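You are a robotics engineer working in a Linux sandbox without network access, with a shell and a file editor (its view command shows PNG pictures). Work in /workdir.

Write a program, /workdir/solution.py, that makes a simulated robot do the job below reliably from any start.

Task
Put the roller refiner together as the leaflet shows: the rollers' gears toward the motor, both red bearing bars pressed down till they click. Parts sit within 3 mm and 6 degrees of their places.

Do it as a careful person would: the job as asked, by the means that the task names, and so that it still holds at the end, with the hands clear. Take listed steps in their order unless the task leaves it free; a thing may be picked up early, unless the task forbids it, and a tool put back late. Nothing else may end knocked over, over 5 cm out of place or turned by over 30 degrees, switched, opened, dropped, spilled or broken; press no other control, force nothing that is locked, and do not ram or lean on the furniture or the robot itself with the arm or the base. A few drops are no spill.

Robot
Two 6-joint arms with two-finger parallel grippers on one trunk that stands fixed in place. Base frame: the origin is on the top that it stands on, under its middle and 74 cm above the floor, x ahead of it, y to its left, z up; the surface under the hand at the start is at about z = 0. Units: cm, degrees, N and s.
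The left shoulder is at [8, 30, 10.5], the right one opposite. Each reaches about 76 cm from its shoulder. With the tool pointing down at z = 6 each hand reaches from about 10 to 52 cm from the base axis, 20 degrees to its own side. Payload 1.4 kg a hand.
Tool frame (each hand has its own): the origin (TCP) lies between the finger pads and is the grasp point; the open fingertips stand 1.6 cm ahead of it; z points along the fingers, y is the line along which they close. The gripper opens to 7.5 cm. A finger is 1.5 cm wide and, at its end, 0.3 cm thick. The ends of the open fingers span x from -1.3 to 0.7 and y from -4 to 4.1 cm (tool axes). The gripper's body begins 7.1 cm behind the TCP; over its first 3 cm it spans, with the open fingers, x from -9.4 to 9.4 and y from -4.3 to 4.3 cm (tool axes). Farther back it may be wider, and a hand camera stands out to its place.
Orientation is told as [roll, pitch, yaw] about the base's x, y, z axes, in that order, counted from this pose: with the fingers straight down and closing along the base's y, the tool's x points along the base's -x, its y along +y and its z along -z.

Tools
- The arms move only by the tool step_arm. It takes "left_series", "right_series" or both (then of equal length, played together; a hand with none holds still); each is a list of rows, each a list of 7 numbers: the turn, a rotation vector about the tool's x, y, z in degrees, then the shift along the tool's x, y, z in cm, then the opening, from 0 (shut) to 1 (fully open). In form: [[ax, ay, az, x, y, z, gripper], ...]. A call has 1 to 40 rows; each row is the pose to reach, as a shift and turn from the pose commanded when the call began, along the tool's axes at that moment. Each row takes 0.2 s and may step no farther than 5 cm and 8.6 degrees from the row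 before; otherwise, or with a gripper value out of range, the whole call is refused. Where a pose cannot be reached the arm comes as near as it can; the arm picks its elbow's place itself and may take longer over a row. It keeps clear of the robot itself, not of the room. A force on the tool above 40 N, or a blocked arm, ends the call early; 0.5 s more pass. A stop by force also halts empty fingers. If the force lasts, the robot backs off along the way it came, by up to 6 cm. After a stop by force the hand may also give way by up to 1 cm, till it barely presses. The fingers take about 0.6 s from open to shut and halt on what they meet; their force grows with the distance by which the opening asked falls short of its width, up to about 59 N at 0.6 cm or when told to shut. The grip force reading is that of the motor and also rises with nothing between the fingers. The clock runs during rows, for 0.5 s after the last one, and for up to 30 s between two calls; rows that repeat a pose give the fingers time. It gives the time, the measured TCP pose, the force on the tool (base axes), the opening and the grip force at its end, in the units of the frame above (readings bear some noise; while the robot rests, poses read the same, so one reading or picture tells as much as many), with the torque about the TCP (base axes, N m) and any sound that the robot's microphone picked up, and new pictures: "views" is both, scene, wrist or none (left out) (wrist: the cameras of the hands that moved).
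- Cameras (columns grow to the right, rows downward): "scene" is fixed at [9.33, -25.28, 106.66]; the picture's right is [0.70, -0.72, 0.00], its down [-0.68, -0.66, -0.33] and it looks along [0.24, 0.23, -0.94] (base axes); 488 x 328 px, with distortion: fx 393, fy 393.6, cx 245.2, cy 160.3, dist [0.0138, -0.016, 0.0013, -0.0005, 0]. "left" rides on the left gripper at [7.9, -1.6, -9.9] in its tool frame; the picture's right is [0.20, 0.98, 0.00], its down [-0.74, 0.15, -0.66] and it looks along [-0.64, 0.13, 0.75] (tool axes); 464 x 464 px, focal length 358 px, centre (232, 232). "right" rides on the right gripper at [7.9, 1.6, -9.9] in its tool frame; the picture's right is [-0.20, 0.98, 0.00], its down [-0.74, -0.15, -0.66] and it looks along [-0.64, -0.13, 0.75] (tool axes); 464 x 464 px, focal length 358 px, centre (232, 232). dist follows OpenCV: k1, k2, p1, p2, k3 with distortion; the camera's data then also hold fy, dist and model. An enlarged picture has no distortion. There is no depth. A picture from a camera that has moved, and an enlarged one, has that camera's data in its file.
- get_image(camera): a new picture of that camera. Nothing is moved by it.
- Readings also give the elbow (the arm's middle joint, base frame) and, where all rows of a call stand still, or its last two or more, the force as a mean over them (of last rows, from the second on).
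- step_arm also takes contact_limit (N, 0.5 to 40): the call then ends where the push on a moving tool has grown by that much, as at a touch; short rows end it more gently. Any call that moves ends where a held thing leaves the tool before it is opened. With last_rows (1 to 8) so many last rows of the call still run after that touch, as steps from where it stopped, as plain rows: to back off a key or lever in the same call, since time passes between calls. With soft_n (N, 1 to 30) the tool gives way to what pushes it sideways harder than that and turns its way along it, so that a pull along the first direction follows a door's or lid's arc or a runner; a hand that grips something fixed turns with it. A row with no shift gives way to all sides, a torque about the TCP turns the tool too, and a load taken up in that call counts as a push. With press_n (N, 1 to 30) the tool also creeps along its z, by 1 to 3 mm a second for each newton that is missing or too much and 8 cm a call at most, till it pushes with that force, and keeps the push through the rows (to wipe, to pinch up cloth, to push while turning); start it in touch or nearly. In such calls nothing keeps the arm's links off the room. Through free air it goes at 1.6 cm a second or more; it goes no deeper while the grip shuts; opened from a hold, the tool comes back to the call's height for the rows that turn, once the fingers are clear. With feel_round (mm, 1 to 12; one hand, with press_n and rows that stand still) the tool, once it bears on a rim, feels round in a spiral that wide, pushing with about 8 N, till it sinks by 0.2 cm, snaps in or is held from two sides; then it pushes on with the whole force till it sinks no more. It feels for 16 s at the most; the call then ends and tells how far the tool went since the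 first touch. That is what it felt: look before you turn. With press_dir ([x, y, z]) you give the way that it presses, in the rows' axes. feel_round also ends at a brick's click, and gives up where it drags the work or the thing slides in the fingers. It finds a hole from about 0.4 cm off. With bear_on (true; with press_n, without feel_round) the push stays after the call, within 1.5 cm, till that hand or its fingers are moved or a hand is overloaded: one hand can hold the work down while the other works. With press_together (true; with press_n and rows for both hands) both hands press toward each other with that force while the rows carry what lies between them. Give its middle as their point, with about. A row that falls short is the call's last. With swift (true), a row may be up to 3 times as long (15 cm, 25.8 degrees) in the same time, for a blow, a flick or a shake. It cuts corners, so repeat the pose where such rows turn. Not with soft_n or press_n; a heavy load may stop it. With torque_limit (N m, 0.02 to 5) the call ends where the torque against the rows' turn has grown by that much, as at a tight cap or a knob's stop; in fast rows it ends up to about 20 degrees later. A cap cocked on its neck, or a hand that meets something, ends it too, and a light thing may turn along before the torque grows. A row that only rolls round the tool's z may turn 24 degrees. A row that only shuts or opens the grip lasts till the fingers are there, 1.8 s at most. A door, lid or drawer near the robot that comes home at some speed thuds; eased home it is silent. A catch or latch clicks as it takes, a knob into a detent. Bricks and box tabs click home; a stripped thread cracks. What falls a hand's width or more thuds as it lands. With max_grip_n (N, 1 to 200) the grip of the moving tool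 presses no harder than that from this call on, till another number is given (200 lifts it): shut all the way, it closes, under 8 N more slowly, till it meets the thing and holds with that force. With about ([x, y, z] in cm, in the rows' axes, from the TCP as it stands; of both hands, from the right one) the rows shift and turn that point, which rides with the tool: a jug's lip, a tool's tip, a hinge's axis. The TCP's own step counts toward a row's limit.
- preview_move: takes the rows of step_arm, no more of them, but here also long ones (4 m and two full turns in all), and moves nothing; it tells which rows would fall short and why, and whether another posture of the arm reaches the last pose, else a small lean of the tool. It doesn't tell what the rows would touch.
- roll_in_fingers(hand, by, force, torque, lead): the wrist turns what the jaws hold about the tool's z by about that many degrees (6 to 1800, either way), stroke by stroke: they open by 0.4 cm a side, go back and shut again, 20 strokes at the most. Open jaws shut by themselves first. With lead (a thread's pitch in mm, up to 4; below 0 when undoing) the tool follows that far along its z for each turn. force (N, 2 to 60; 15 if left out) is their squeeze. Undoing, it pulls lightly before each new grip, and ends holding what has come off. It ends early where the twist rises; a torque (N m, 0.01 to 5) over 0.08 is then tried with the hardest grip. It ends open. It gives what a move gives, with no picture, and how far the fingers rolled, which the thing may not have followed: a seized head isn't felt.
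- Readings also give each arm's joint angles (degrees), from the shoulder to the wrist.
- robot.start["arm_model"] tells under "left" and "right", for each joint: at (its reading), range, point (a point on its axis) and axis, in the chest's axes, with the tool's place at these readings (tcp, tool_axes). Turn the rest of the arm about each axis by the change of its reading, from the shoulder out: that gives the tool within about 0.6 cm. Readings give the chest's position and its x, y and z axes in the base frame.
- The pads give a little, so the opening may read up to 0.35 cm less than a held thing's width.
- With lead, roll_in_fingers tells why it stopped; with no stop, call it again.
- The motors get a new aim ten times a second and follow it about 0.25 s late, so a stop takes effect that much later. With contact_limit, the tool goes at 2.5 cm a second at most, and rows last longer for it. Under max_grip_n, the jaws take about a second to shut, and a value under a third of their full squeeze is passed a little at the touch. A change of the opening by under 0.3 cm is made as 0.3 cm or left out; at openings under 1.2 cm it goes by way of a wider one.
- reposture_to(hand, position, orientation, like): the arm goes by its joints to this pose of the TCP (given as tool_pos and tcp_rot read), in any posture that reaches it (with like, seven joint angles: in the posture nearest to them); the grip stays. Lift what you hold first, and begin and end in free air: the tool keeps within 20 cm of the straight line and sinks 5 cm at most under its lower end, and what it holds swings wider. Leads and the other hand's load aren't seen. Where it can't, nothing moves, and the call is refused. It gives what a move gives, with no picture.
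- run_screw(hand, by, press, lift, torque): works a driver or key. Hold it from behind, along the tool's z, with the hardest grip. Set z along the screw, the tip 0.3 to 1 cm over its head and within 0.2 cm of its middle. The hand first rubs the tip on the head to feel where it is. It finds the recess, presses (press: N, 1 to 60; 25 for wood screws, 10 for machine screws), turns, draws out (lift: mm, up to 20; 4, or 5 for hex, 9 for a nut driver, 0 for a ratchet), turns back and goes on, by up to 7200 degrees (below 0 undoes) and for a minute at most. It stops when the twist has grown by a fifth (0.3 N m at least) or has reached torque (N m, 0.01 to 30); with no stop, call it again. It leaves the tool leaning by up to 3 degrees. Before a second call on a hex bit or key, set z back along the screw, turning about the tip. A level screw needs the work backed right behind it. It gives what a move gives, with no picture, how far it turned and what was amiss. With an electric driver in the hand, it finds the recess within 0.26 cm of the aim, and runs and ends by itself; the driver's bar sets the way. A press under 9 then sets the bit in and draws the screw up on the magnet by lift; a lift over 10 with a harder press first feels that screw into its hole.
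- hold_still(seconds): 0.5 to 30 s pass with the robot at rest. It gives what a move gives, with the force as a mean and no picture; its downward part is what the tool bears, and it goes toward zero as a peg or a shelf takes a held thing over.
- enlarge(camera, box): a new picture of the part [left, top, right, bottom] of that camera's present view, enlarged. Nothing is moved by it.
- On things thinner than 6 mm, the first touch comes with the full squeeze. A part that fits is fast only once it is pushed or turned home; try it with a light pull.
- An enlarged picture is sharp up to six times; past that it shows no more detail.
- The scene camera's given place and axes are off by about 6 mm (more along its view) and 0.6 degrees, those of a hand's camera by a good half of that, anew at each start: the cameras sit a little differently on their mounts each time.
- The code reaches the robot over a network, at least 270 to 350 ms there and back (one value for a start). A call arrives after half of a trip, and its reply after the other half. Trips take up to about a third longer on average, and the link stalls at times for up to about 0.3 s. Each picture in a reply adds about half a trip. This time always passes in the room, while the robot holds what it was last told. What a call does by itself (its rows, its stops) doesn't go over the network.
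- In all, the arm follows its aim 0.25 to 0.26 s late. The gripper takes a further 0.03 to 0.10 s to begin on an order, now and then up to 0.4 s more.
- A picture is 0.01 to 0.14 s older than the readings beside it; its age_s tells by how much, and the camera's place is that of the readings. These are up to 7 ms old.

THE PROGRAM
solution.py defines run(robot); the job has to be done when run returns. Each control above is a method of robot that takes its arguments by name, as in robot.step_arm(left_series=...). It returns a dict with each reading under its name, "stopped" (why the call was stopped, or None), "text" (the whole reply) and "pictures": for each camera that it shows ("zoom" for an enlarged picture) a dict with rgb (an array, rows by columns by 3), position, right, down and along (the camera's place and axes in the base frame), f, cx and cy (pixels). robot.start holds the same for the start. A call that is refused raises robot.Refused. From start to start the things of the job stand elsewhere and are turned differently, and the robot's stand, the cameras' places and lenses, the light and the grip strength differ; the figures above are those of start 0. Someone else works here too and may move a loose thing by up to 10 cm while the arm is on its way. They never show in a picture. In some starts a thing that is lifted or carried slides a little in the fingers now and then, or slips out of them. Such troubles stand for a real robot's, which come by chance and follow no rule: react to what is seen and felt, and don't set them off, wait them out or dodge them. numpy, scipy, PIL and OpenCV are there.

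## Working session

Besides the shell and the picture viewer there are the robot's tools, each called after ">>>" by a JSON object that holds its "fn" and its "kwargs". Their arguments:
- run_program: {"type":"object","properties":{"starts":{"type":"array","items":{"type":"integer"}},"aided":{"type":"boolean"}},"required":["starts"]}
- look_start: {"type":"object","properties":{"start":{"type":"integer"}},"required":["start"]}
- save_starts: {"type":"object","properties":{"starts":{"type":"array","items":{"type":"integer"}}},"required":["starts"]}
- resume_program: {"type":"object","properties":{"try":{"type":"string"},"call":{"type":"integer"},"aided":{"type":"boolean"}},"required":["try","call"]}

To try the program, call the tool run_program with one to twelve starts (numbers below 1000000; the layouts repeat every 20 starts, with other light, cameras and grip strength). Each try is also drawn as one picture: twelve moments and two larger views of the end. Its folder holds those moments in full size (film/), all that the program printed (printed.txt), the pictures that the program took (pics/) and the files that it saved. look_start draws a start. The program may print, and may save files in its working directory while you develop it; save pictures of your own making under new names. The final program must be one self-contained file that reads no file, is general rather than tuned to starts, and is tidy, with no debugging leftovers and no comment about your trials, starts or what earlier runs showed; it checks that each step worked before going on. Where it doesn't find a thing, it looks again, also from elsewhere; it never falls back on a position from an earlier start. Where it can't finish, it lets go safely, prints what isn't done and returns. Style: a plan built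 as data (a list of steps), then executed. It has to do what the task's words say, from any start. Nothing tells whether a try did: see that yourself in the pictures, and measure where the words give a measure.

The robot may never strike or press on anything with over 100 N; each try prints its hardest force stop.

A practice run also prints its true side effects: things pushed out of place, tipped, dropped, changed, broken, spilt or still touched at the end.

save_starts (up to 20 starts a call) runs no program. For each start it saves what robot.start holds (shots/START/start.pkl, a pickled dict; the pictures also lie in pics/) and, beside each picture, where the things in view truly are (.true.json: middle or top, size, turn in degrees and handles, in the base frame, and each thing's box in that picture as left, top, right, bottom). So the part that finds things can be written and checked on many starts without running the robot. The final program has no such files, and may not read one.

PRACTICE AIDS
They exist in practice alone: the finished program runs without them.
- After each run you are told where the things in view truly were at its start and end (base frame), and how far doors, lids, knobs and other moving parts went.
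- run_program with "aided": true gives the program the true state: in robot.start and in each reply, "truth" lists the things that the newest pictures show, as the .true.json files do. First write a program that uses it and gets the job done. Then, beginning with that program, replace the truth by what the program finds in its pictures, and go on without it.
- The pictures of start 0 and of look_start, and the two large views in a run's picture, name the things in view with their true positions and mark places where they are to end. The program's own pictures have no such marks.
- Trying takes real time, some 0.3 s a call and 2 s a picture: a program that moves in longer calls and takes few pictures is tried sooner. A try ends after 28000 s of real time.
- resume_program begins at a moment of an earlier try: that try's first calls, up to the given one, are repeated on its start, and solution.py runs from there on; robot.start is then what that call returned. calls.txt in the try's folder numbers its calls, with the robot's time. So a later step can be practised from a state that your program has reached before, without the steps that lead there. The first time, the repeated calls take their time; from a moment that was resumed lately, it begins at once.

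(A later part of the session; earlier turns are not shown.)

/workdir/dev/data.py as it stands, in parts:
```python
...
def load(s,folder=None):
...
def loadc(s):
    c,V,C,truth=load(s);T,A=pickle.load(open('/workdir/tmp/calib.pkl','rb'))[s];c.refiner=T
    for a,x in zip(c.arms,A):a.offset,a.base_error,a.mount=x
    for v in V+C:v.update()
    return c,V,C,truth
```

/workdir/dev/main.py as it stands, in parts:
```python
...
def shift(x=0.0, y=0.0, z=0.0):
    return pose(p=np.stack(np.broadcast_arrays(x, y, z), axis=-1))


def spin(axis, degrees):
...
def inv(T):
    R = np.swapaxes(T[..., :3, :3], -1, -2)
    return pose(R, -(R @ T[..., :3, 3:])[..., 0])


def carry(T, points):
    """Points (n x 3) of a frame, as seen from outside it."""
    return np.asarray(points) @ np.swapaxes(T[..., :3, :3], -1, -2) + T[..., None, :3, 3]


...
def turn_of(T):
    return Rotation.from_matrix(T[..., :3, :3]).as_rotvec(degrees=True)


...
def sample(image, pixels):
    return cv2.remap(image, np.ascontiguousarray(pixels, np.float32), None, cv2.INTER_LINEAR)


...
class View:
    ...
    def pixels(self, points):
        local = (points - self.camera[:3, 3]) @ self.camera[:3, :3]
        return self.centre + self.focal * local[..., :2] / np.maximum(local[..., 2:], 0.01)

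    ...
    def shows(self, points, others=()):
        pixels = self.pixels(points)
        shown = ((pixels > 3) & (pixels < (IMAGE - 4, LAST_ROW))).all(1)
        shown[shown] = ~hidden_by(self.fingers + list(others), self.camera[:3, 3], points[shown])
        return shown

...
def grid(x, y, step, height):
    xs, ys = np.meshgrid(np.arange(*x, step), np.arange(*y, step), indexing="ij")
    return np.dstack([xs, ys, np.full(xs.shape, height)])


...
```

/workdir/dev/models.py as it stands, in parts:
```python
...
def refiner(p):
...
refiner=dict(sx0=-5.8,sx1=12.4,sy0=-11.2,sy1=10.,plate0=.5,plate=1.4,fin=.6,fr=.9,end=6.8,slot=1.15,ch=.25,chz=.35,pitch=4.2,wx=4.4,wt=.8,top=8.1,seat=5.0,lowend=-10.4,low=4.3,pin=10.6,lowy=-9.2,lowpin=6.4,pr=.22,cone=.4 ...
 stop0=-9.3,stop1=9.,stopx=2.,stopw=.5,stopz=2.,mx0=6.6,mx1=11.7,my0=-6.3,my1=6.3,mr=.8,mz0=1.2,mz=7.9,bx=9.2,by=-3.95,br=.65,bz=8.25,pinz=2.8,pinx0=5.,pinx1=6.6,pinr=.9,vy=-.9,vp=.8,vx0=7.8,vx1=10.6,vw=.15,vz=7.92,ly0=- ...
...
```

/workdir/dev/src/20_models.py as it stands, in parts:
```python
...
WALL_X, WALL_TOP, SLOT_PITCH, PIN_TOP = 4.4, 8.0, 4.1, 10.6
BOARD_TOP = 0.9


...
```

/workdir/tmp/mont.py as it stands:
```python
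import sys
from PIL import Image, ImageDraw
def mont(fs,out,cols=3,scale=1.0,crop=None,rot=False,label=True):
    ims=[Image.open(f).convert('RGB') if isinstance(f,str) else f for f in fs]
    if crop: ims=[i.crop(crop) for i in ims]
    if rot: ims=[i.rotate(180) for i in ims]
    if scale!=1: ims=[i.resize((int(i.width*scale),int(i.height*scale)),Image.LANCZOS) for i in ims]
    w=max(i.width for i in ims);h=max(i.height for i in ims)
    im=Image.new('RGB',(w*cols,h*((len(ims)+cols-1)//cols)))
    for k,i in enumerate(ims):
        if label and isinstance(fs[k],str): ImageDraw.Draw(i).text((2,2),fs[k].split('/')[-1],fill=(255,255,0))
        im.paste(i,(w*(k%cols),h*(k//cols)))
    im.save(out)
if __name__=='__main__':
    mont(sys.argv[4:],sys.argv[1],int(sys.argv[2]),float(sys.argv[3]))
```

```bash
cd /workdir; cat dev/src/50_calibration.py dev/src/55_parts.py dev/src/60_cell.py; ls dev/src
```

```text
# ------------------------------------------------------------- calibration

REFINER, BOARD = refiner_shape(), board_shape()


def calibrate_mount(arm, views):
    """Only the fingers stay sharp in the mean of many pictures; they show how the camera sits."""
    def rims(view, shape, T, others):
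        outline = view.outline(shape, T, others, 3000)
        return outline[outline.rim & (carry(inv(T), outline.points)[:, Z] > -5.8)]

    mean = copy.copy(views[0])
    mean.log, mean.cache, mean.fingers = np.mean([view.log for view in views], axis=0), {}, []
    fingers = Shape([(corners + (0, side * mean.opening / 2, 0), "black")
                     for side in FINGERS for corners in FINGERS[side].solids], gap=0.08)
    fit = track([mean], fingers, arm.tool(mean.q), leeway(0.4, 0.3), reach=16, outline=rims)
    if fit.score < 0.4:
        raise Setback(f"the {arm.name} camera doesn't show its fingers")
    arm.mount = inv(fit.pose) @ mean.camera


def find_board(views):
    """Roughly where the refiner stands: it is the bare patch in the middle of the green board."""
    points = grid((-10, 80), (-80, 60), 1, BOARD_TOP)
    green, count = mosaic(views, lambda view: view.paint("green"), points)
    green = np.pad((green - 0.5) * np.minimum(count, 1), 45)
    best, near = (-np.inf, None), grid((-45, 46), (-45, 46), 1, 0)
    for yaw in np.arange(-90, 90, 2):
        x, y = np.abs(np.moveaxis(near @ spin(Z, yaw)[:3, :2], 2, 0))
        pattern = np.select([(x < 9) & (y < 10), (x < 14) & (y < 38), (x < 19) & (y < 43)], [-1, 1, -1])
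        scores = cv2.matchTemplate(green, pattern.astype(np.float32), cv2.TM_CCORR)
        if scores.max() > best[0]:
            best = scores.max(), shift(*points[np.unravel_index(scores.argmax(), scores.shape)]) @ spin(Z, yaw)
    if best[0] < 400:
        raise Setback("the green board isn't in sight")
    return [best[1] @ spin(Z, yaw) @ shift(*-BOARD.middle[:2]) for yaw in (0, 180)]


def sight_refiner(view, T, reach, others=()):
    """The refiner as one picture shows it, from a pose that is up to `reach` pixels off."""
    turns = np.linspace(-1, 1, 2 * (reach // 30) + 1) * (reach // 30) * 4
    found = view.search(REFINER, T @ spin(Z, turns), reach, others)
    fits = [track([view], REFINER, guess, leeway(3, 1), others, 16) for _, guess in found[:2]]
    return max(fits, key=lambda fit: fit.score, default=Fit(T))


def calibrate(arms, sightings, refiner):
    """Finds the joints' offsets that make all views agree; gives the refiner's pose."""
    def apply(x):
        for arm, own in zip(arms, x[3:].reshape(2, 9)):
            arm.set_errors(own[:6], own[6:])
        return shift(x[0], x[1]) @ refiner @ spin(Z, x[2])

    def misfit(x):
        T, errors = apply(x), []
        for view, seen in sightings:
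            error = inv(T) @ view.arm.tool(view.q) @ view.arm.mount @ seen
            errors += [turn_of(error) / 0.3, (carry(error, [REFINER.middle])[0] - REFINER.middle) / 0.12]
        return np.concatenate(errors + [x[3:] / np.tile([0.5, 0.3, 0.8, 3, 2, 2.5, 0.2, 0.2, 0.15], 2)])

    solution = least_squares(misfit, np.zeros(21), loss="soft_l1")
    return apply(solution.x), solution


# ------------------------------------------------------------------- parts

@dataclass
class Kind:
    """What is known of a kind of part.

    paint, patch, patch_size: its telling colour, and where and how wide that is on it.
    rests: how it may lie, each with the turn after which it looks the same.
    """
    shape: Shape
    paint: str
    patch: tuple
    patch_size: float
    rests: list


PAN = Kind(pan_shape(), "steel", (0, 0, 0.8), 8, [(np.eye(4), 180)])
ROLLER = Kind(roller_shape(), "brass", (5.5, 0, 0), 3, [(np.eye(4), 360)])
BAR = Kind(bar_shape(), "red", (0, 0, 0.3), 10, [(spin(X, 90), 360), (np.eye(4), 180), (spin(X, 180), 180)])
HOPPER = Kind(hopper_shape(), "blue", (0, 0, 2.2), 6,
              [(np.eye(4), 180), (spin(Y, 63), 360), (spin(Y, 180), 180), (spin(X, 80), 360)])
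CHUTE = Kind(chute_shape(), "steel", (0.3, 0, 0.7), 6,
             [(spin(Y, -21), 360), (np.eye(4), 360), (spin(Y, 137), 360), (spin(Y, 180), 360)])


def patches(kind, views, points, taken, most):
    """The places on a grid that have the most of a kind's paint around them."""
    paint, count = mosaic(views, lambda view: view.paint(kind.paint), points)
    paint *= np.minimum(count, 1)
    for shape, T in taken:
        paint[shape.distance(carry(inv(T), points), 1) < 0.7] = 0
    step = points[1, 0, X] - points[0, 0, X]
    amount, places = cv2.GaussianBlur(paint, (0, 0), 0.35 * kind.patch_size / step), []
    while len(places) < most and amount.max() > 0.04:
        places.append(points[np.unravel_index(amount.argmax(), amount.shape)])
        amount[norm(points - places[-1], axis=-1) < 1.5 + 0.5 * kind.patch_size] = 0
    return places


def recognise(kind, place, views, others):
    """The best fit of a part whose patch of paint is near a place."""
    def merit(view):
        eye = view.camera[:3, 3]
        shown = view.shows(place + box((-3, 0, 3), (-3, 0, 3), [0]) * kind.shape.radius / 5, others)
        return shown.mean() ** 2 * (eye[Z] - place[Z]) / norm(eye - place) ** 2

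    views = [view for view in sorted(views, key=merit, reverse=True)[:4] if merit(view) > 0.002]
    fits = []
    for view in views[:2]:
        scale = view.focal / norm(view.camera[:3, 3] - place)
        step = min(np.degrees(9 / (scale * kind.shape.radius)), 15)
        for rest, period in kind.rests:
            lift = 0.7 - carry(rest, kind.shape.corners)[:, Z].min()
            patch = carry(rest, [kind.patch])[0]
            poses = (shift(*place[:2], lift) @ spin(Z, np.arange(0, period, step)) @ shift(*-patch[:2]) @ rest)
            for _, T in view.search(kind.shape, poses, 3.5 * scale, others)[:3]:
                fits.append(track([view], kind.shape, T, leeway((6, 6, 5), 1), others))
    fits = [track(views, kind.shape, fit.pose, leeway(4, 0.6), others)
            for fit in sorted(fits, key=lambda fit: -fit.worth)[:8]]
    return max(fits, key=lambda fit: fit.worth, default=Fit(np.eye(4)))

# ---------------------------------------------------------------- the cell

TABLE = Shape([(box((-15, 80), (-100, 70), (-20, 0)), "table")], gap=20)
POLE = Shape([(lathe(Z, (0, 0), [(0, 4.5), (7, 4.5)], 12), "black"),
              (lathe(Z, (0, 0), [(7, 3), (90, 3)], 8), "black")], gap=1)
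MOUNTS = Shape([(solid, "black") for y in (-30, 30) for solid in (
    lathe(Z, (6, y), [(0, 5), (14, 5)], 12), box((2.2, 9.8), (y - 10.2, y + 10.2), (0, 0.6)))], gap=1)
# Room that is kept free for the leaflet, behind the board, in the refiner's frame.
LEAFLET = Shape([(prism(Y, (-40, 40), [(17.5, -1), (34, 28), (60, 28), (60, -1)]), "paper")], gap=2)
PARKED = np.array([35, -25, 95, 70, 0, 0.0])


class Cell:
    """The robot's surroundings, as far as they are known, and safe ways through them."""

    def __init__(self, robot):
        self.robot, self.random = robot, np.random.default_rng(0)
        self.arms = [Arm(robot, "left"), Arm(robot, "right")]
        self.refiner, self.parts = None, []

    def other(self, arm):
        return self.arms[arm is self.arms[0]]

    def gaps(self, arm, postures):
        """For each posture, the gap from the arm to each thing that it must not touch."""
        if self.refiner is None:
            zones = [(TABLE, shift(z=12.5)), (LEAFLET, shift(x=27))]
        centres, radii = arm.balls(postures)
        columns = [(shape.distance(carry(inv(T), centres), 8) - radii)[:, 2:]
                   for shape, T in zones + [(TABLE, np.eye(4)), (POLE, np.eye(4))]]
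        columns.append((MOUNTS.distance(centres, 8) - radii)[:, 4:])
        others, other_radii = self.other(arm).balls(self.other(arm).q)
        spans = cdist(centres.reshape(-1, 3), others) - other_radii
        columns.append(spans.min(1).reshape(centres.shape[:2]) - radii)
        spans = norm(centres[:, 12:, None] - centres[:, None, :4], axis=-1) - radii[:4]
        columns.append(spans.min(2) - radii[12:])
        return np.stack([column.min(1) for column in columns], axis=1)

    def route(self, arm, goal, margin=2.5):
        """Postures that lead to a goal. The margin may be less only near both ends."""
        ends = np.array([arm.q, goal])
        end_gaps, end_slack, end_tools = self.gaps(arm, ends), slack(ends), arm.tool(ends)[:, :3, 3]

        def free(postures):
            away = cdist(arm.tool(postures)[:, :3, 3], end_tools)
            needed = np.minimum((end_gaps + 0.3 * away[..., None]).min(1), margin) - 0.2
            return (self.gaps(arm, postures) > needed).all(1) & (slack(postures) >= min(end_slack.min(), 0) - 1)

        def open_way(a, b):
            return free(np.linspace(a, b, int(np.abs(a - b).max() / 1.5) + 2)).all()

        if open_way(*ends):
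            return ends[1:]
        for count in (150, 600):
            mix = self.random.choice([0, 0, 0.3, 0.5, 0.7, 1, 1], (count, 1))
            scatter = self.random.normal(size=(count, 6)) * self.random.choice([5, 12, 30], (count, 1))
            nodes = ends[0] + mix * (ends[1] - ends[0]) + scatter + [0, -8, 0, 0, 0, 0]
            nodes = np.vstack([ends, nodes[free(nodes)]])
            lengths = cdist(nodes, nodes, w=[1, 1, 1, 0.5, 0.5, 0.2]) + 5
            checked = {}
            while len(checked) < count:
                before = dijkstra(lengths, indices=1, return_predecessors=True)[1]
                if before[0] < 0:
                    break
                chain = [0]
                while chain[-1] != 1:
                    chain.append(before[chain[-1]])
                for a, b in zip(chain, chain[1:]):
                    if (a, b) not in checked:
                        checked[a, b] = open_way(nodes[a], nodes[b])
                    if not checked[a, b]:
                        lengths[a, b] = lengths[b, a] = 0
                        break
                else:
                    return nodes[chain[1:]]
        raise Setback(f"the {arm.name} arm finds no free way")

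    def travel(self, arm, goal):
        arm.sweep(self.route(arm, goal))

    def park(self, arm):
        goal = PARKED * [arm.side, 1, 1, 1, 1, 1]
        if np.abs(arm.q - goal).max() > 3:
            self.travel(arm, goal)

    def viewpoints(self, arm, target, distances, count=2500):
        """Safe postures in which the camera sees a point beside the fingers."""
        def basis(z, hint):
            x = unit(np.cross(hint, z))
            return np.stack([x, np.cross(z, x), z], axis=-1)

        random = self.random
        sight = unit(np.c_[random.normal(size=(count, 2)) * 0.5, -np.ones(count)])
        ray = unit(random.uniform((-0.25, -0.42, 1), (0.25, -0.27, 1), (count, 3)))
        R = basis(sight, random.normal(size=(count, 3))) @ np.swapaxes(basis(ray, (0, 1, 0)), 1, 2)
        postures = arm.solve(pose(R, target - sight * random.uniform(*distances, (count, 1))) @ inv(arm.mount))
        postures = postures[slack(postures) > 2][:200]
        return postures[self.gaps(arm, postures).min(1) > 2.5] if len(postures) else postures

    def in_sight(self, arm, postures, points):
        """For each posture, which points the camera sees well, past the fingers."""
        grid = (np.mgrid[0:IMAGE:8, 0:IMAGE:8].reshape(2, -1).T + 4 - IMAGE / 2) / FOCAL
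        rays = carry(arm.mount, 30 * np.c_[grid, np.ones(len(grid))])
        hidden = hidden_by(gripper(np.eye(4), arm.opening), arm.mount[:3, 3], rays, 0.3)
        cameras = arm.tool(postures) @ arm.mount
        local = carry(inv(cameras), points)
        cell = np.floor((local[..., :2] / np.maximum(local[..., 2:], 1) * FOCAL + IMAGE / 2) / 8).astype(int)
        inside = ((cell > 0) & (cell < IMAGE // 8 - 1)).all(-1) & (local[..., 2] > 5)
        distance = norm(local, axis=-1)
        steep = cameras[:, None, Z, 3] - points[:, Z] > 0.6 * distance
        return inside & steep & (distance < 56) & ~hidden[np.where(inside, cell @ [IMAGE // 8, 1], 0)]

    def picture(self, arm):
        return View(arm, self.robot.get_image(camera=arm.name)["pictures"][arm.name])

    def scan(self, points, times):
        """Takes pictures until each point was seen so many times, as far as the arms can."""
        views, wanted = [], np.full(len(points), times)
        for arm in self.arms:
            own = points[:, Y] * arm.side >= 0
            if not wanted[own].any():
                continue
            self.park(self.other(arm))
            targets = points[own][self.random.choice(own.sum(), 24)]
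            postures = np.vstack([self.viewpoints(arm, target, (28, 45), 800) for target in targets])
            seen = self.in_sight(arm, postures, points) & (points[:, Y] * arm.side > -8)
            while True:
                worth = seen @ wanted ** 2 / (1 + np.abs(postures - arm.q).max(1) / 400)
                best = np.argmax(worth)
                if worth[best] < min(5, len(points) / 10):
                    break
                self.travel(arm, postures[best])
                views.append(self.picture(arm))
                wanted = np.maximum(wanted - seen[best], 0)
                eyes = (arm.tool(postures) @ arm.mount)[:, :3, 3]
                seen[norm(eyes - eyes[best], axis=1) < 7] = False
        return views


def work_area():
    """Points on the table where parts may lie."""
    points = box(np.arange(2, 60, 4), np.arange(-66, 48, 4), [1])
    reach = np.hypot(points[:, X] - 6, np.abs(points[:, Y]) - 30)
    return points[(reach > 9) & (reach < 62) & (POLE.distance(points) > 2)]

10_geometry.py
20_models.py
30_arm.py
40_vision.py
50_calibration.py
55_parts.py
60_cell.py
```

```bash
cd /workdir; cat dev/data.py dev/wrap.py dev/fake.py tmp/t5.py tmp/t11.py tmp/sheet.py dev/build.py; ls tmp runs shots
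```

```text
import sys,glob,pickle,time;sys.path[:0]=['/workdir/dev','/workdir/tmp']
import main as m,numpy as np,cv2,wrap
from mont import mont,Image
np.set_printoptions(precision=2,suppress=True,linewidth=200)
RUN={int(f.split('start')[1]):f for f in glob.glob('/workdir/runs/01[123]_start*')}
def load(s,folder=None):
    r=wrap.Replay(folder or RUN[s]);c=m.Cell(r);V=[];truth={}
    for n,k,rep in r.log:
        if isinstance(rep,tuple):continue
        if 'left_tool_pos' in rep:
            for a in c.arms:a.take(rep)
        for t in rep.get('truth',[]):truth[t['name'],tuple(t['centre'])]=t
        if n=='get_image':V.append(m.View(c.arms[k['camera']=='right'],rep['pictures'][k['camera']]))
    n=r.data.get('n',0)
    return c,V[:n],V[n:],list(truth.values())
def draw(v,items,others=(),scale=2,crop=None):
    im=cv2.resize(v.rgb,None,fx=scale,fy=scale,interpolation=cv2.INTER_CUBIC);allp=[]
    for i,(sh,T) in enumerate(items):
        o=v.outline(sh,T,[x for x in list(others)+list(items) if x[1] is not T],3000);allp.append(o.pixels)
        for p in (o.pixels+.5)*scale-.5:cv2.circle(im,tuple((p*16).round().astype(int)),8,[(255,255,0),(0,255,255),(255,0,255)][i%3],-1,cv2.LINE_AA,4)
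    im=Image.fromarray(im)
    if crop:
        c=(allp[0].mean(0) if len(allp[0]) else np.array([232,232]))*scale;im=im.crop((c[0]-crop,c[1]-crop,c[0]+crop,c[1]+crop))
    return im
def sheet(ims,cols=4,scale=1):mont(ims,'/workdir/tmp/m0.png',cols,scale)
def loadc(s):
    c,V,C,truth=load(s);T,A=pickle.load(open('/workdir/tmp/calib.pkl','rb'))[s];c.refiner=T
    for a,x in zip(c.arms,A):a.offset,a.base_error,a.mount=x
    for v in V+C:v.update()
    return c,V,C,truth
import pickle,time,traceback,sys,os
class Logger:
    def __init__(s,robot):
        s._r=robot;s.start=robot.start;s.Refused=robot.Refused;s.log=[('start',{},robot.start)];s.t=time.time()
    def __getattr__(s,name):
        f=getattr(s._r,name)
        def call(**k):
            try:r=f(**k)
            except s.Refused as e:
                s.log.append((name,k,e.args));raise
            s.log.append((name,k,r));return r
        return call
    def save(s,**extra):
        pickle.dump(dict(log=s.log,**extra),open('log.pkl','wb'))
        print('calls',len(s.log),'pics',sum(n in('get_image','enlarge') for n,_,_ in s.log),'real',round(time.time()-s.t),'cpu',round(time.process_time()))
class Diverged(BaseException):pass
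class Replay:
    class Refused(Exception):pass
    def __init__(s,folder):
        s.data=pickle.load(open(folder+'/log.pkl','rb'));s.log=s.data['log'];s.start=s.log[0][2];s.i=0
    def __getattr__(s,name):
        def call(**k):
            s.i+=1
            if s.i>=len(s.log) or s.log[s.i][0]!=name:raise Diverged(s.i)
            r=s.log[s.i][2]
            if isinstance(r,tuple):raise s.Refused(*r)
            return r
        return call
import pickle,numpy as np
import main as m
class Fake:
    """kinematic stand-in: no pictures"""
    def __init__(s,n):
        s.start=pickle.load(open(f'/workdir/shots/{n}/start.pkl','rb'));s.r=dict(s.start);s.n=0;s.rows=0
        s.T={h:m.pose(m.Rotation.from_euler('xyz',s.r[h+'_tcp_rot'],degrees=True).as_matrix()@m.DOWN,s.r[h+'_tool_pos']) for h in('left','right')}
        s.X={h:m.inv(s.T[h])@m.camera_pose(s.r['pictures'][h]) for h in s.T}
    def out(s):
        for h,T in s.T.items():s.r[h+'_tool_pos']=T[:3,3];s.r[h+'_tcp_rot']=m.Rotation.from_matrix(T[:3,:3]@m.DOWN).as_euler('xyz',degrees=True)
        s.r['stopped']=None;s.r['text']='';return dict(s.r)
    def reposture_to(s,hand,position,orientation):
        s.T[hand]=m.pose(m.Rotation.from_euler('xyz',orientation,degrees=True).as_matrix()@m.DOWN,position);return s.out()
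    def step_arm(s,**k):
        for h in s.T:
            if h+'_series' in k:
                R=np.array(k[h+'_series']);P=np.concatenate([[np.eye(4)],m.pose(m.turn(R[:,:3]),R[:,3:6])]);d,a=m.apart(P[:-1],P[1:]);assert d.max()<5 and a.max()<8.6,(d,a)
                s.T[h]=s.T[h]@P[-1];s.r[h+'_opening']=R[-1,6]*7.5;s.rows+=len(R)
        return s.out()
    def get_image(s,camera):
        C=s.T[camera]@s.X[camera];s.n+=1
        return dict(pictures={camera:dict(s.start['pictures'][camera],position=C[:3,3],right=C[:3,0],down=C[:3,1],along=C[:3,2])})
from data import *
out={}
for s in range(19):
    c,V,C,truth=load(s);t=time.time()
    for a in c.arms:m.calibrate_mount(a,[v for v in V if v.arm is a])
    for v in V+C:v.update()
    G=m.find_board(V);ref=np.array([x for x in truth if x['name']=='roller refiner'][0]['centre'])
    fits=[[m.sight_refiner(v,g,70) for v in C] for g in G];sc=np.array([[f.score for f in F] for F in fits]);k=sc.sum(1).argmax()
    print(s,G[0][:2,3]-ref[:2]+(3.1,-.6),m.turn_of(G[0])[2].round(),k,sc[k].min().round(2),sc[1-k].max().round(2),end="")
    S=[(v,m.inv(v.camera)@f.pose) for v,f in zip(C,fits[k]) if f.score>.3]
    T,sol=m.calibrate(c.arms,S,G[k])
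    for v in V+C:v.update()
    F=[m.sight_refiner(v,T,20) for v in C]
    S=[(v,m.inv(v.camera)@f.pose) for v,f in zip(C,F) if f.score>.3]
    T,sol=m.calibrate(c.arms,S,T)
    r=sol.fun[:-18].reshape(-1,6)*([.3]*3+[.12]*3)
    print('  ',round(min(f.score for f in F),2),T[:2,3]-ref[:2]+(3.1,-.6),m.turn_of(T)[2].round(1),np.sqrt((r**2).mean(0)),round(time.time()-t,1))
    if 0:print(sol.x[3:].reshape(2,9))
    out[s]=(T,[(a.offset,a.base_error,a.mount) for a in c.arms])
pickle.dump(out,open('tmp/calib.pkl','wb'))
from data import *
K={'refiner roller':m.ROLLER,'bearing bar':m.BAR,'feed hopper':m.HOPPER,'drip pan':m.PAN,'take-off chute':m.CHUTE}
ims=[];ERR={};out={}
for s in map(int,sys.argv[1:]) if len(sys.argv)>1 else range(19):
    c,V,C,truth=loadc(s);V=V+C;known=[];t=time.time();line=f'{s}:'
    fixed=[(m.REFINER,c.refiner),(m.BOARD,c.refiner),(m.MOUNTS,np.eye(4)),(m.POLE,np.eye(4))];out[s]=[]
    for name,k in K.items():
        n={'refiner roller':3,'bearing bar':2}.get(name,1);tc=np.array([x['centre'] for x in truth if x['name']==name])
        G=m.grid((0,c.refiner[0,3]+22),(-70,48),.5,4 if k is m.ROLLER else 1.8)
        P=m.patches(k,V,G,known+fixed[2:],n+3)
        F=sorted([m.recognise(k,p,V,fixed+known) for p in P],key=lambda f:-f.worth);got=[];line+=' | '+name[-6:];rej=None
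        for f in F:
            cen=m.carry(f.pose,[k.shape.middle])[0]
            if any(m.norm(cen-g)<2.5 for g in got):continue
            if len(got)<n:
                got.append(cen);known.append((k.shape,f.pose));E=cen-tc;E=E[m.norm(E,axis=1).argmin()];e=m.norm(E-(.3,0,0));ERR.setdefault(name,[]).append(E);out[s].append((name,f.pose))
                line+=f' {f.score:.2f}/{f.worth:.0f}'+(f'(!{e:.1f})' if e>.4 else '')
                if k in(m.CHUTE,m.HOPPER) or e>.6:
                    v=max(V,key=lambda v:v.outline(k.shape,f.pose,fixed).weight.sum());ims.append(draw(v,[(k.shape,f.pose)],fixed,2,110))
            elif rej is None:rej=f;line+=f' [{f.score:.2f}/{f.worth:.0f}]'
        if len(got)<n:line+=' MISSING'
    print(line,round(time.time()-t),flush=True)
    pickle.dump(out[s],open(f'tmp/parts{s}.pkl','wb'))
sheet(ims,8)

for n in ERR:print(n,np.median(ERR[n],0),np.percentile(np.abs(ERR[n]-np.median(ERR[n],0)),80,axis=0))
import sys,pickle;sys.path[:0]=['/workdir/tmp']
from mont import *
L=pickle.load(open(sys.argv[1]+'/log.pkl','rb'))['log']
ims=[Image.fromarray(next(iter(r['pictures'].values()))['rgb']) for n,k,r in L if n in('get_image','enlarge')]
a,b=(int(sys.argv[2]),int(sys.argv[3])) if len(sys.argv)>2 else (0,99)
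mont(ims[a:b],'/workdir/tmp/m0.png',int(sys.argv[4]) if len(sys.argv)>4 else 6,float(sys.argv[5]) if len(sys.argv)>5 else .7)
import glob,sys
src=''.join(open(f).read() for f in sorted(glob.glob('/workdir/dev/src/[0-9]*.py')))
open('/workdir/dev/main.py','w').write(src.rstrip('\n')+'\n')
runs:
002_start15
003_start2
004_start2
005_start0
006_start0
007_start15
008_start15
009_start9
010_start15
011_start0
011_start1
012_start10
012_start2
012_start3
012_start4
012_start5
012_start6
012_start7
012_start8
012_start9
013_start11
013_start12
013_start13
013_start14
013_start15
013_start16
013_start17
013_start18
013_start19

shots:
0
1
10
11
12
13
14
15
16
17
18
19
2
3
4
5
6
7
8
9

tmp:
a.py
b1.py
b2.py
ba.py
calib.pkl
cams8.pkl
e1.py
e1b.py
e1c.py
e2.py
f1.py
f2.py
f3.py
f4.py
g1.py
g2.py
g3.py
g3b.py
g4.py
g5.py
g6.py
k.py
m0.png
m1.png
mont.py
o1.txt
o2.txt
p_bar.pkl
p_chute.pkl
p_grip.pkl
p_grip2.pkl
p_grip3.pkl
p_hopper.pkl
p_pan.pkl
p_refiner.pkl
p_roller.pkl
parts0.pkl
parts1.pkl
parts10.pkl
parts11.pkl
parts12.pkl
parts13.pkl
parts14.pkl
parts15.pkl
parts16.pkl
parts17.pkl
parts18.pkl
parts2.pkl
parts3.pkl
parts4.pkl
parts5.pkl
parts6.pkl
parts7.pkl
parts8.pkl
parts9.pkl
sheet.py
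sight.pkl
t1.py
t10.py
t11.py
t12.py
t13.py
t14.png
t14.py
t15.png
t2.py
t3.py
t4.py
t5.py
t6.png
t6.py
t7.png
t7.py
t8.py
t9.py
z.png
```

View /workdir/start0/pics/000_scene.png

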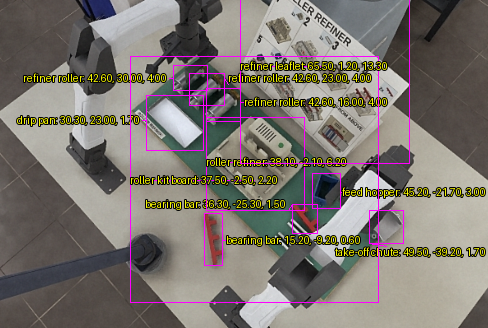

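```bash
cd /workdir; python3 tmp/sheet.py runs/011_start1 0 30 6 0.6; cat > tmp/a.py <<'E'
from data import *
for s in range(19):
    P=pickle.load(open(f'tmp/parts{s}.pkl','rb'));T=pickle.load(open('tmp/calib.pkl','rb'))[s][0]
    print(s,'ref',T[:2,3].round(1),end=' | ')
    for n,p in P:
        if 'roller' in n: continue
        e=m.Rotation.from_matrix(p[:3,:3]).as_euler('xyz',degrees=True).round().astype(int)
        print(n.split()[-1],p[:3,3].round(1),e,end='; ')
    print()
E
./py tmp/a.py
```

```text
0 ref [35.3 -1.4] | bar [14.9 -9.   0.8] [  88    0 -123]; bar [ 36.  -25.2   1.5] [ 90   0 -99]; hopper [ 45.3 -21.8   0.5] [  0   1 114]; pan [30.2 23.2  1.1] [-2 -1 90]; chute [ 49.4 -39.2   0.4] [  1 -20  82]; 
1 ref [ 35.4 -11.4] | bar [ 21.2 -43.    0.9] [  88    4 -126]; bar [ 32.7 -36.4   2.6] [-2  1 90]; hopper [ 52.7 -29.3   1.2] [-1 64 -1]; pan [21.4 12.6  0.5] [-9 -1 88]; chute [ 45.4 -50.4   1. ] [  8 -16 -37]; 
2 ref [ 30.2 -11.6] | bar [ 17.8 -40.    1.4] [109  -5 -78]; bar [ 31.3 -50.8   1.4] [101  -4  27]; hopper [ 36.1 -33.8   1. ] [ 0  1 16]; pan [19.4  9.8  0.4] [-2  0 43]; chute [ 46.  -49.1   0.8] [ -1 -22 -30]; 
3 ref [35.4 -1.5] | bar [ 15.1 -10.8   0.6] [ 90   0 -97]; bar [ 34.5 -34.2   1.4] [  90    0 -117]; hopper [ 42.7 -23.5   0.9] [  0   0 154]; pan [20.6 18.4  0.6] [-15   1 155]; chute [ 46.3 -37.8   1.8] [  5  -7 -75]; 
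4 ref [35.5 -1.5] | bar [ 23.2 -25.8   1.4] [ 70   4 101]; bar [ 32.7 -26.5   2.9] [ 4  0 90]; hopper [ 47.5 -21.4   0.8] [ 0  0 16]; pan [22.  21.4  0.4] [-10   1  97]; chute [ 41.2 -36.7   1.9] [  0  -6 -56]; 
5 ref [35.2  3.3] | bar [ 12.8 -12.3   0.6] [ 92   0 137]; bar [ 49.1 -23.1   1.4] [91  0  5]; hopper [ 43.6 -16.7   0.7] [ 0  1 90]; pan [24.5 26.4  1. ] [ 0  0 61]; chute [ 52.2 -34.4   0.4] [  -7  -29 -138]; 
6 ref [30.5 -1.3] | bar [ 18.6 -13.7   1.6] [90  0 92]; bar [ 29.9 -31.9   1.3] [ 92  -1 -90]; hopper [ 45.9 -21.6   0.7] [  0   0 151]; pan [20.4 18.2  1. ] [ -1  -1 158]; chute [ 37.3 -41.1   0.7] [  8 -26  38]; 
7 ref [35.3 -1.5] | bar [ 29.1 -37.6   1.3] [ 91   1 -17]; bar [ 32.5 -26.7   2.8] [-1  0 90]; hopper [ 40.  -21.    0.8] [  0   0 166]; pan [19.4 17.6  0.3] [ -2   1 150]; chute [ 49.2 -41.2   0.8] [  9 -19 -25]; 
8 ref [35.3  3.6] | bar [17.1 -5.8  0.6] [92  0 58]; bar [ 44.1 -36.4   1.1] [98 -3 10]; hopper [ 41.8 -18.1   0.6] [ 0  0 95]; pan [25.  26.9  0.6] [ 2  0 95]; chute [ 52.7 -26.6   0.5] [  -1  -32 -177]; 
9 ref [35.6 -1.3] | bar [21.  -9.9  1.3] [  90    5 -153]; bar [ 32.6 -25.7   3.7] [-3  0 90]; hopper [ 40.8 -19.1   0.8] [ 0  0 57]; pan [28.  19.7  0.7] [-3  0 80]; chute [ 50.7 -39.    0.8] [  2 -20  93]; 
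10 ref [35.4 -1.7] | bar [ 17.5 -17.4   0.4] [ 89   0 -41]; bar [ 41.5 -28.9   1.4] [90  0  3]; hopper [ 39.3 -17.9   0.9] [ 0  0 97]; pan [19.4 14.2  0.5] [-6 -1 77]; chute [ 42.5 -39.7   0.8] [  -1  -19 -117]; 
11 ref [35.6 -1.7] | bar [ 32.  -37.6   1.5] [ 91  -1 159]; bar [ 24.7 -24.1   1. ] [ 90  -1 -95]; hopper [ 41.1 -21.4   0.7] [  1   0 143]; pan [20.1 21.2  0.5] [-3 -1 66]; chute [18.5 16.7  2.5] [178  28 155]; 
12 ref [35.4 -1.5] | bar [ 24.4 -33.6   1.3] [88  0 92]; bar [ 24.6 -37.8   1.3] [88  0 92]; hopper [ 45.7 -22.2   0.9] [ 0  0 10]; pan [26.  20.5  0.6] [ -2   0 162]; chute [ 39.8 -41.6   0.7] [  6 -27  50]; 
13 ref [35.5 -1.4] | bar [ 29.2 -34.9   1.3] [ 92   0 -10]; bar [ 25.1 -34.1   1.3] [ 91   0 -10]; hopper [ 46.1 -23.8   0.9] [ 0  0 48]; pan [22.8 21.7  1.2] [ 1 -7 23]; chute [ 40.8 -38.    1.1] [ -1 -19 -46]; 
14 ref [ 35.3 -21.5] | bar [ 15.2 -44.2   0.5] [ 88   0 112]; bar [ 32.9 -46.5   3.2] [-2 -1 90]; hopper [ 43.5 -40.    0.8] [ 0  0 67]; pan [15.3 -0.6  0.1] [  1  -1 109]; chute [ 46.4 -61.    1. ] [  7 -17 -33]; 
15 ref [25.3 -1.4] | bar [ 24.4 -35.8   1.5] [91  1 62]; bar [  4.4 -14.1   0.8] [ 89   0 -31]; hopper [ 28.4 -19.1   0.7] [ 0  1 76]; pan [20.3 23.   1.1] [-1  1 90]; chute [ 33.5 -33.5   2.7] [ -1  -2 -90]; 
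16 ref [ 35.1 -11.5] | bar [ 18.8 -21.1   1.2] [  90    4 -172]; bar [ 32.3 -36.7   2.7] [ 0  2 90]; hopper [ 48.7 -32.    0.7] [  1   0 144]; pan [16.7  7.3  0.1] [ -2   1 114]; chute [ 45.6 -50.2   0.8] [ -1 -21 103]; 
17 ref [35.3 -1.4] | bar [19.4 -8.4  1. ] [ 88   4 133]; bar [ 35.5 -22.    1.6] [ 92   0 -79]; hopper [ 43.6 -24.    0.8] [0 0 7]; pan [25.3 20.5  0.8] [ -3   0 122]; chute [ 50.7 -40.6   0.6] [  8 -17 -43]; 
18 ref [30.4  3.4] | bar [  8.5 -12.5   0.6] [ 89   0 123]; bar [ 27.9 -21.6   2.8] [ 0 -1 90]; hopper [ 40.9 -17.5   0.6] [ 0  0 83]; pan [22.6 27.6  0.7] [ 2  1 67]; chute [ 40.7 -32.7   0.8] [   0  -19 -110]; 
```

View /workdir/tmp/m0.png

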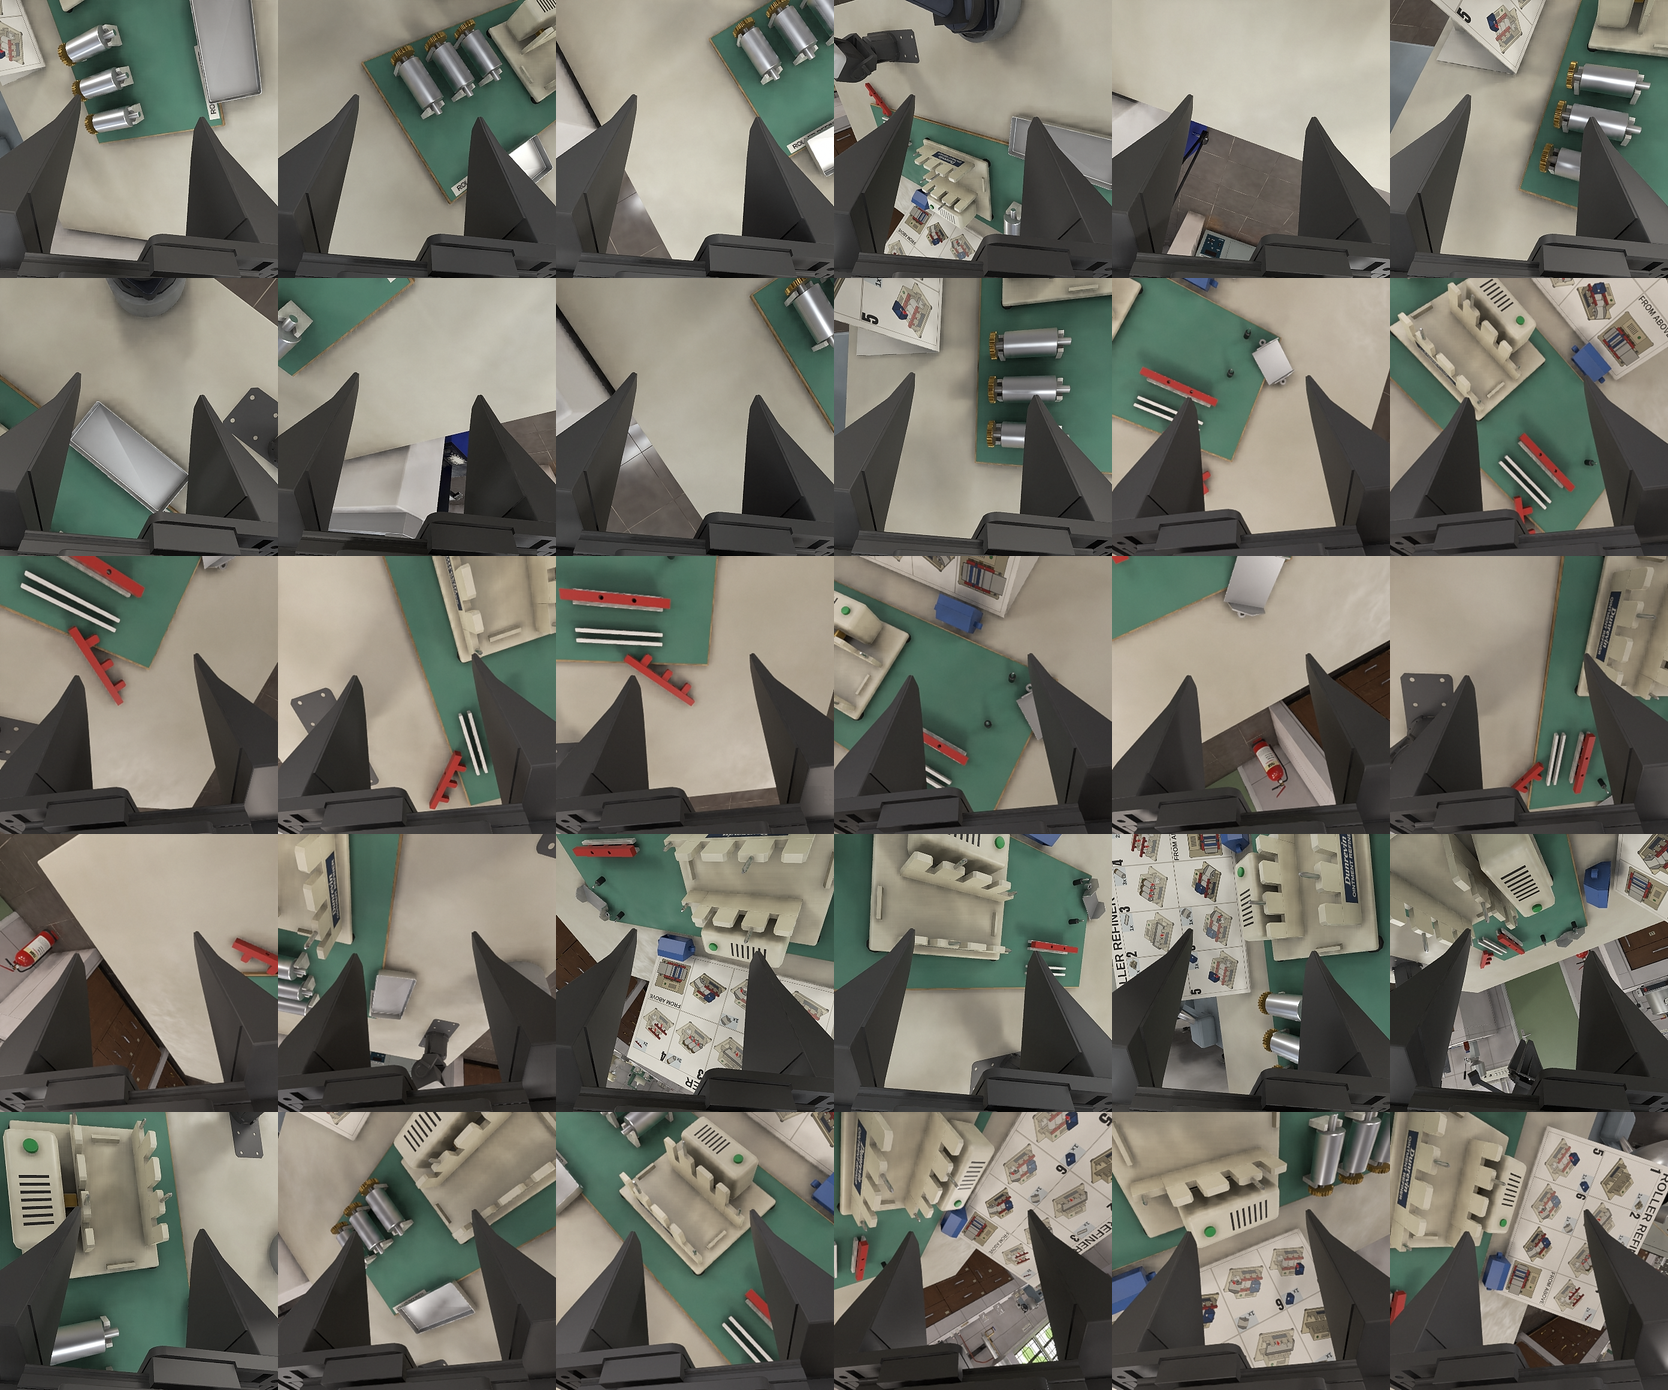

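```bash
cd /workdir; python3 - <<'E'
import re
p='dev/src/50_calibration.py';s=open(p).read()
s+='''

def find_leaflet(views, refiner):
    """The foot of the leaflet: of all planes behind the board, its print agrees best on its own."""
    face = carry(spin(Y, LEAFLET_LEAN - 90), grid((0, 30), (-36, 36), 0.6, 0))
    prints, best = [], (0, None, None)
    for view in views:
        if view.shows(carry(refiner @ shift(x=22), face[::8, ::8].reshape(-1, 3))).sum() > 8:
            grey = view.log.mean(2)
            detail = cv2.GaussianBlur(grey, (0, 0), 3) - cv2.GaussianBlur(grey, (0, 0), 9)
            prints.append((view, np.tanh(10 * detail) * cv2.erode(view.free, np.ones((21, 21)))))
    for x, yaw in itertools.product(np.arange(16, 30, 0.6), np.arange(-12, 13, 2)):
        foot = refiner @ shift(x=x) @ spin(Z, yaw)
        seen = np.array([sample(image, view.pixels(carry(foot, face))) for view, image in prints]).reshape(-1, *face.shape[:2])
        agreement = ((seen.sum(0) ** 2 - (seen ** 2).sum(0)) / (np.count_nonzero(seen, axis=0) + 1)).sum(0)
        best = max(best, (agreement.sum(), foot, agreement), key=lambda entry: entry[0])
    return best
'''
open(p,'w').write(s)
p='dev/src/20_models.py';s=open(p).read()
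s=s.replace("BOARD_TOP = 0.9\n","BOARD_TOP, LEAFLET_LEAN = 0.9, 27\n")
open(p,'w').write(s)
E
cat > tmp/t16.py <<'E'
from data import *
for s in range(19):
    c,V,C,truth=loadc(s);t=time.time()
    a,F,ag=m.find_leaflet(V+C,c.refiner)
    L=[x for x in truth if 'leaflet' in x['name']][0]
    cen=m.inv(F)@np.r_[L['centre'],1]
    ys=np.arange(-36,36,.6);w=np.convolve(ag,np.ones(70),'same');cs=np.cumsum(np.maximum(ag,0))/np.maximum(ag,0).sum()
    print(s,round(a),F[:2,3]-c.refiner[:2,3],m.turn_of(F)[2].round(),{k:L[k] for k in L if k in('turn',)},cen[:3],ys[w.argmax()].round(1),ys[np.searchsorted(cs,[.02,.98])]-cen[1],round(time.time()-t,1))
print(L)
E
./py tmp/t16.py
```

```text
0 1961 [21.4   0.04] -2.0 {} [ 8.7   2.87 12.4 ] 3.6 [-22.07  21.73] 1.0
1 2267 [23.8  -0.01] -0.0 {} [ 9.13 -4.58 12.4 ] -5.4 [-24.82  20.78] 1.0
2 2296 [20.8   0.07] 0.0 {} [ 9.3   3.71 12.4 ] 4.2 [-20.51  19.69] 1.1
3 2153 [23.2  -0.05] -6.0 {} [ 8.94 -7.   12.4 ] -6.6 [-20.6  20.2] 1.1
4 2474 [23.8  -0.05] 2.0 {} [ 8.53 -6.92 12.4 ] -6.6 [-21.88  20.12] 1.1
5 2750 [22.  0.] 2.0 {} [ 9.26  5.04 12.4 ] 3.0 [-29.04  14.76] 1.0
6 2427 [25.   -0.03] -0.0 {} [ 8.95 -4.59 12.4 ] -4.2 [-21.21  20.19] 1.1
7 2262 [20.8  -0.03] -0.0 {} [ 9.24  0.66 12.4 ] 0.6 [-27.66  19.74] 1.2
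8 1778 [23.2  -0.15] 4.0 {} [ 8.84  5.22 12.4 ] 5.4 [-38.82  19.98] 1.0
9 2080 [20.8  -0.01] 6.0 {} [ 8.53 -7.28 12.4 ] -7.2 [-22.72  37.88] 1.0
10 2286 [21.4   0.03] -2.0 {} [ 8.61 -3.26 12.4 ] -3.6 [-22.54  19.46] 0.9
11 1894 [22.   -0.12] -2.0 {} [ 8.36 -6.27 12.4 ] -6.6 [-21.93  21.27] 1.0
12 1630 [21.4   0.19] -6.0 {} [  9.13 -10.63  12.4 ] -10.2 [-19.97  22.63] 0.8
13 1768 [23.8  -0.08] 2.0 {} [ 8.57  7.87 12.4 ] 10.8 [-16.87  20.93] 0.9
14 1092 [24.4   0.02] 2.0 {} [ 8.54 -9.57 12.4 ] -7.8 [-22.83  22.17] 1.0
15 976 [23.2  -0.01] -8.0 {} [ 8.78 -4.73 12.4 ] -4.8 [-20.47  23.33] 1.0
16 3313 [22. -0.] 6.0 {} [ 9.08 10.06 12.4 ] 9.0 [-32.26  19.34] 1.2
17 2865 [22.6  -0.06] -6.0 {} [ 8.8   3.83 12.4 ] 4.2 [-20.63  19.57] 1.3
18 2335 [19.6 -0. ] 4.0 {} [ 8.87 -4.52 12.4 ] -4.2 [-21.28  20.72] 1.0
{'name': 'refiner leaflet', 'centre': [59.2, -0.5, 13.3], 'size': [42.0, 19.3, 26.5], 'yaw': -87.0, 'tilt': 0, 'foot_top_z': [0.0, 26.5]}
```

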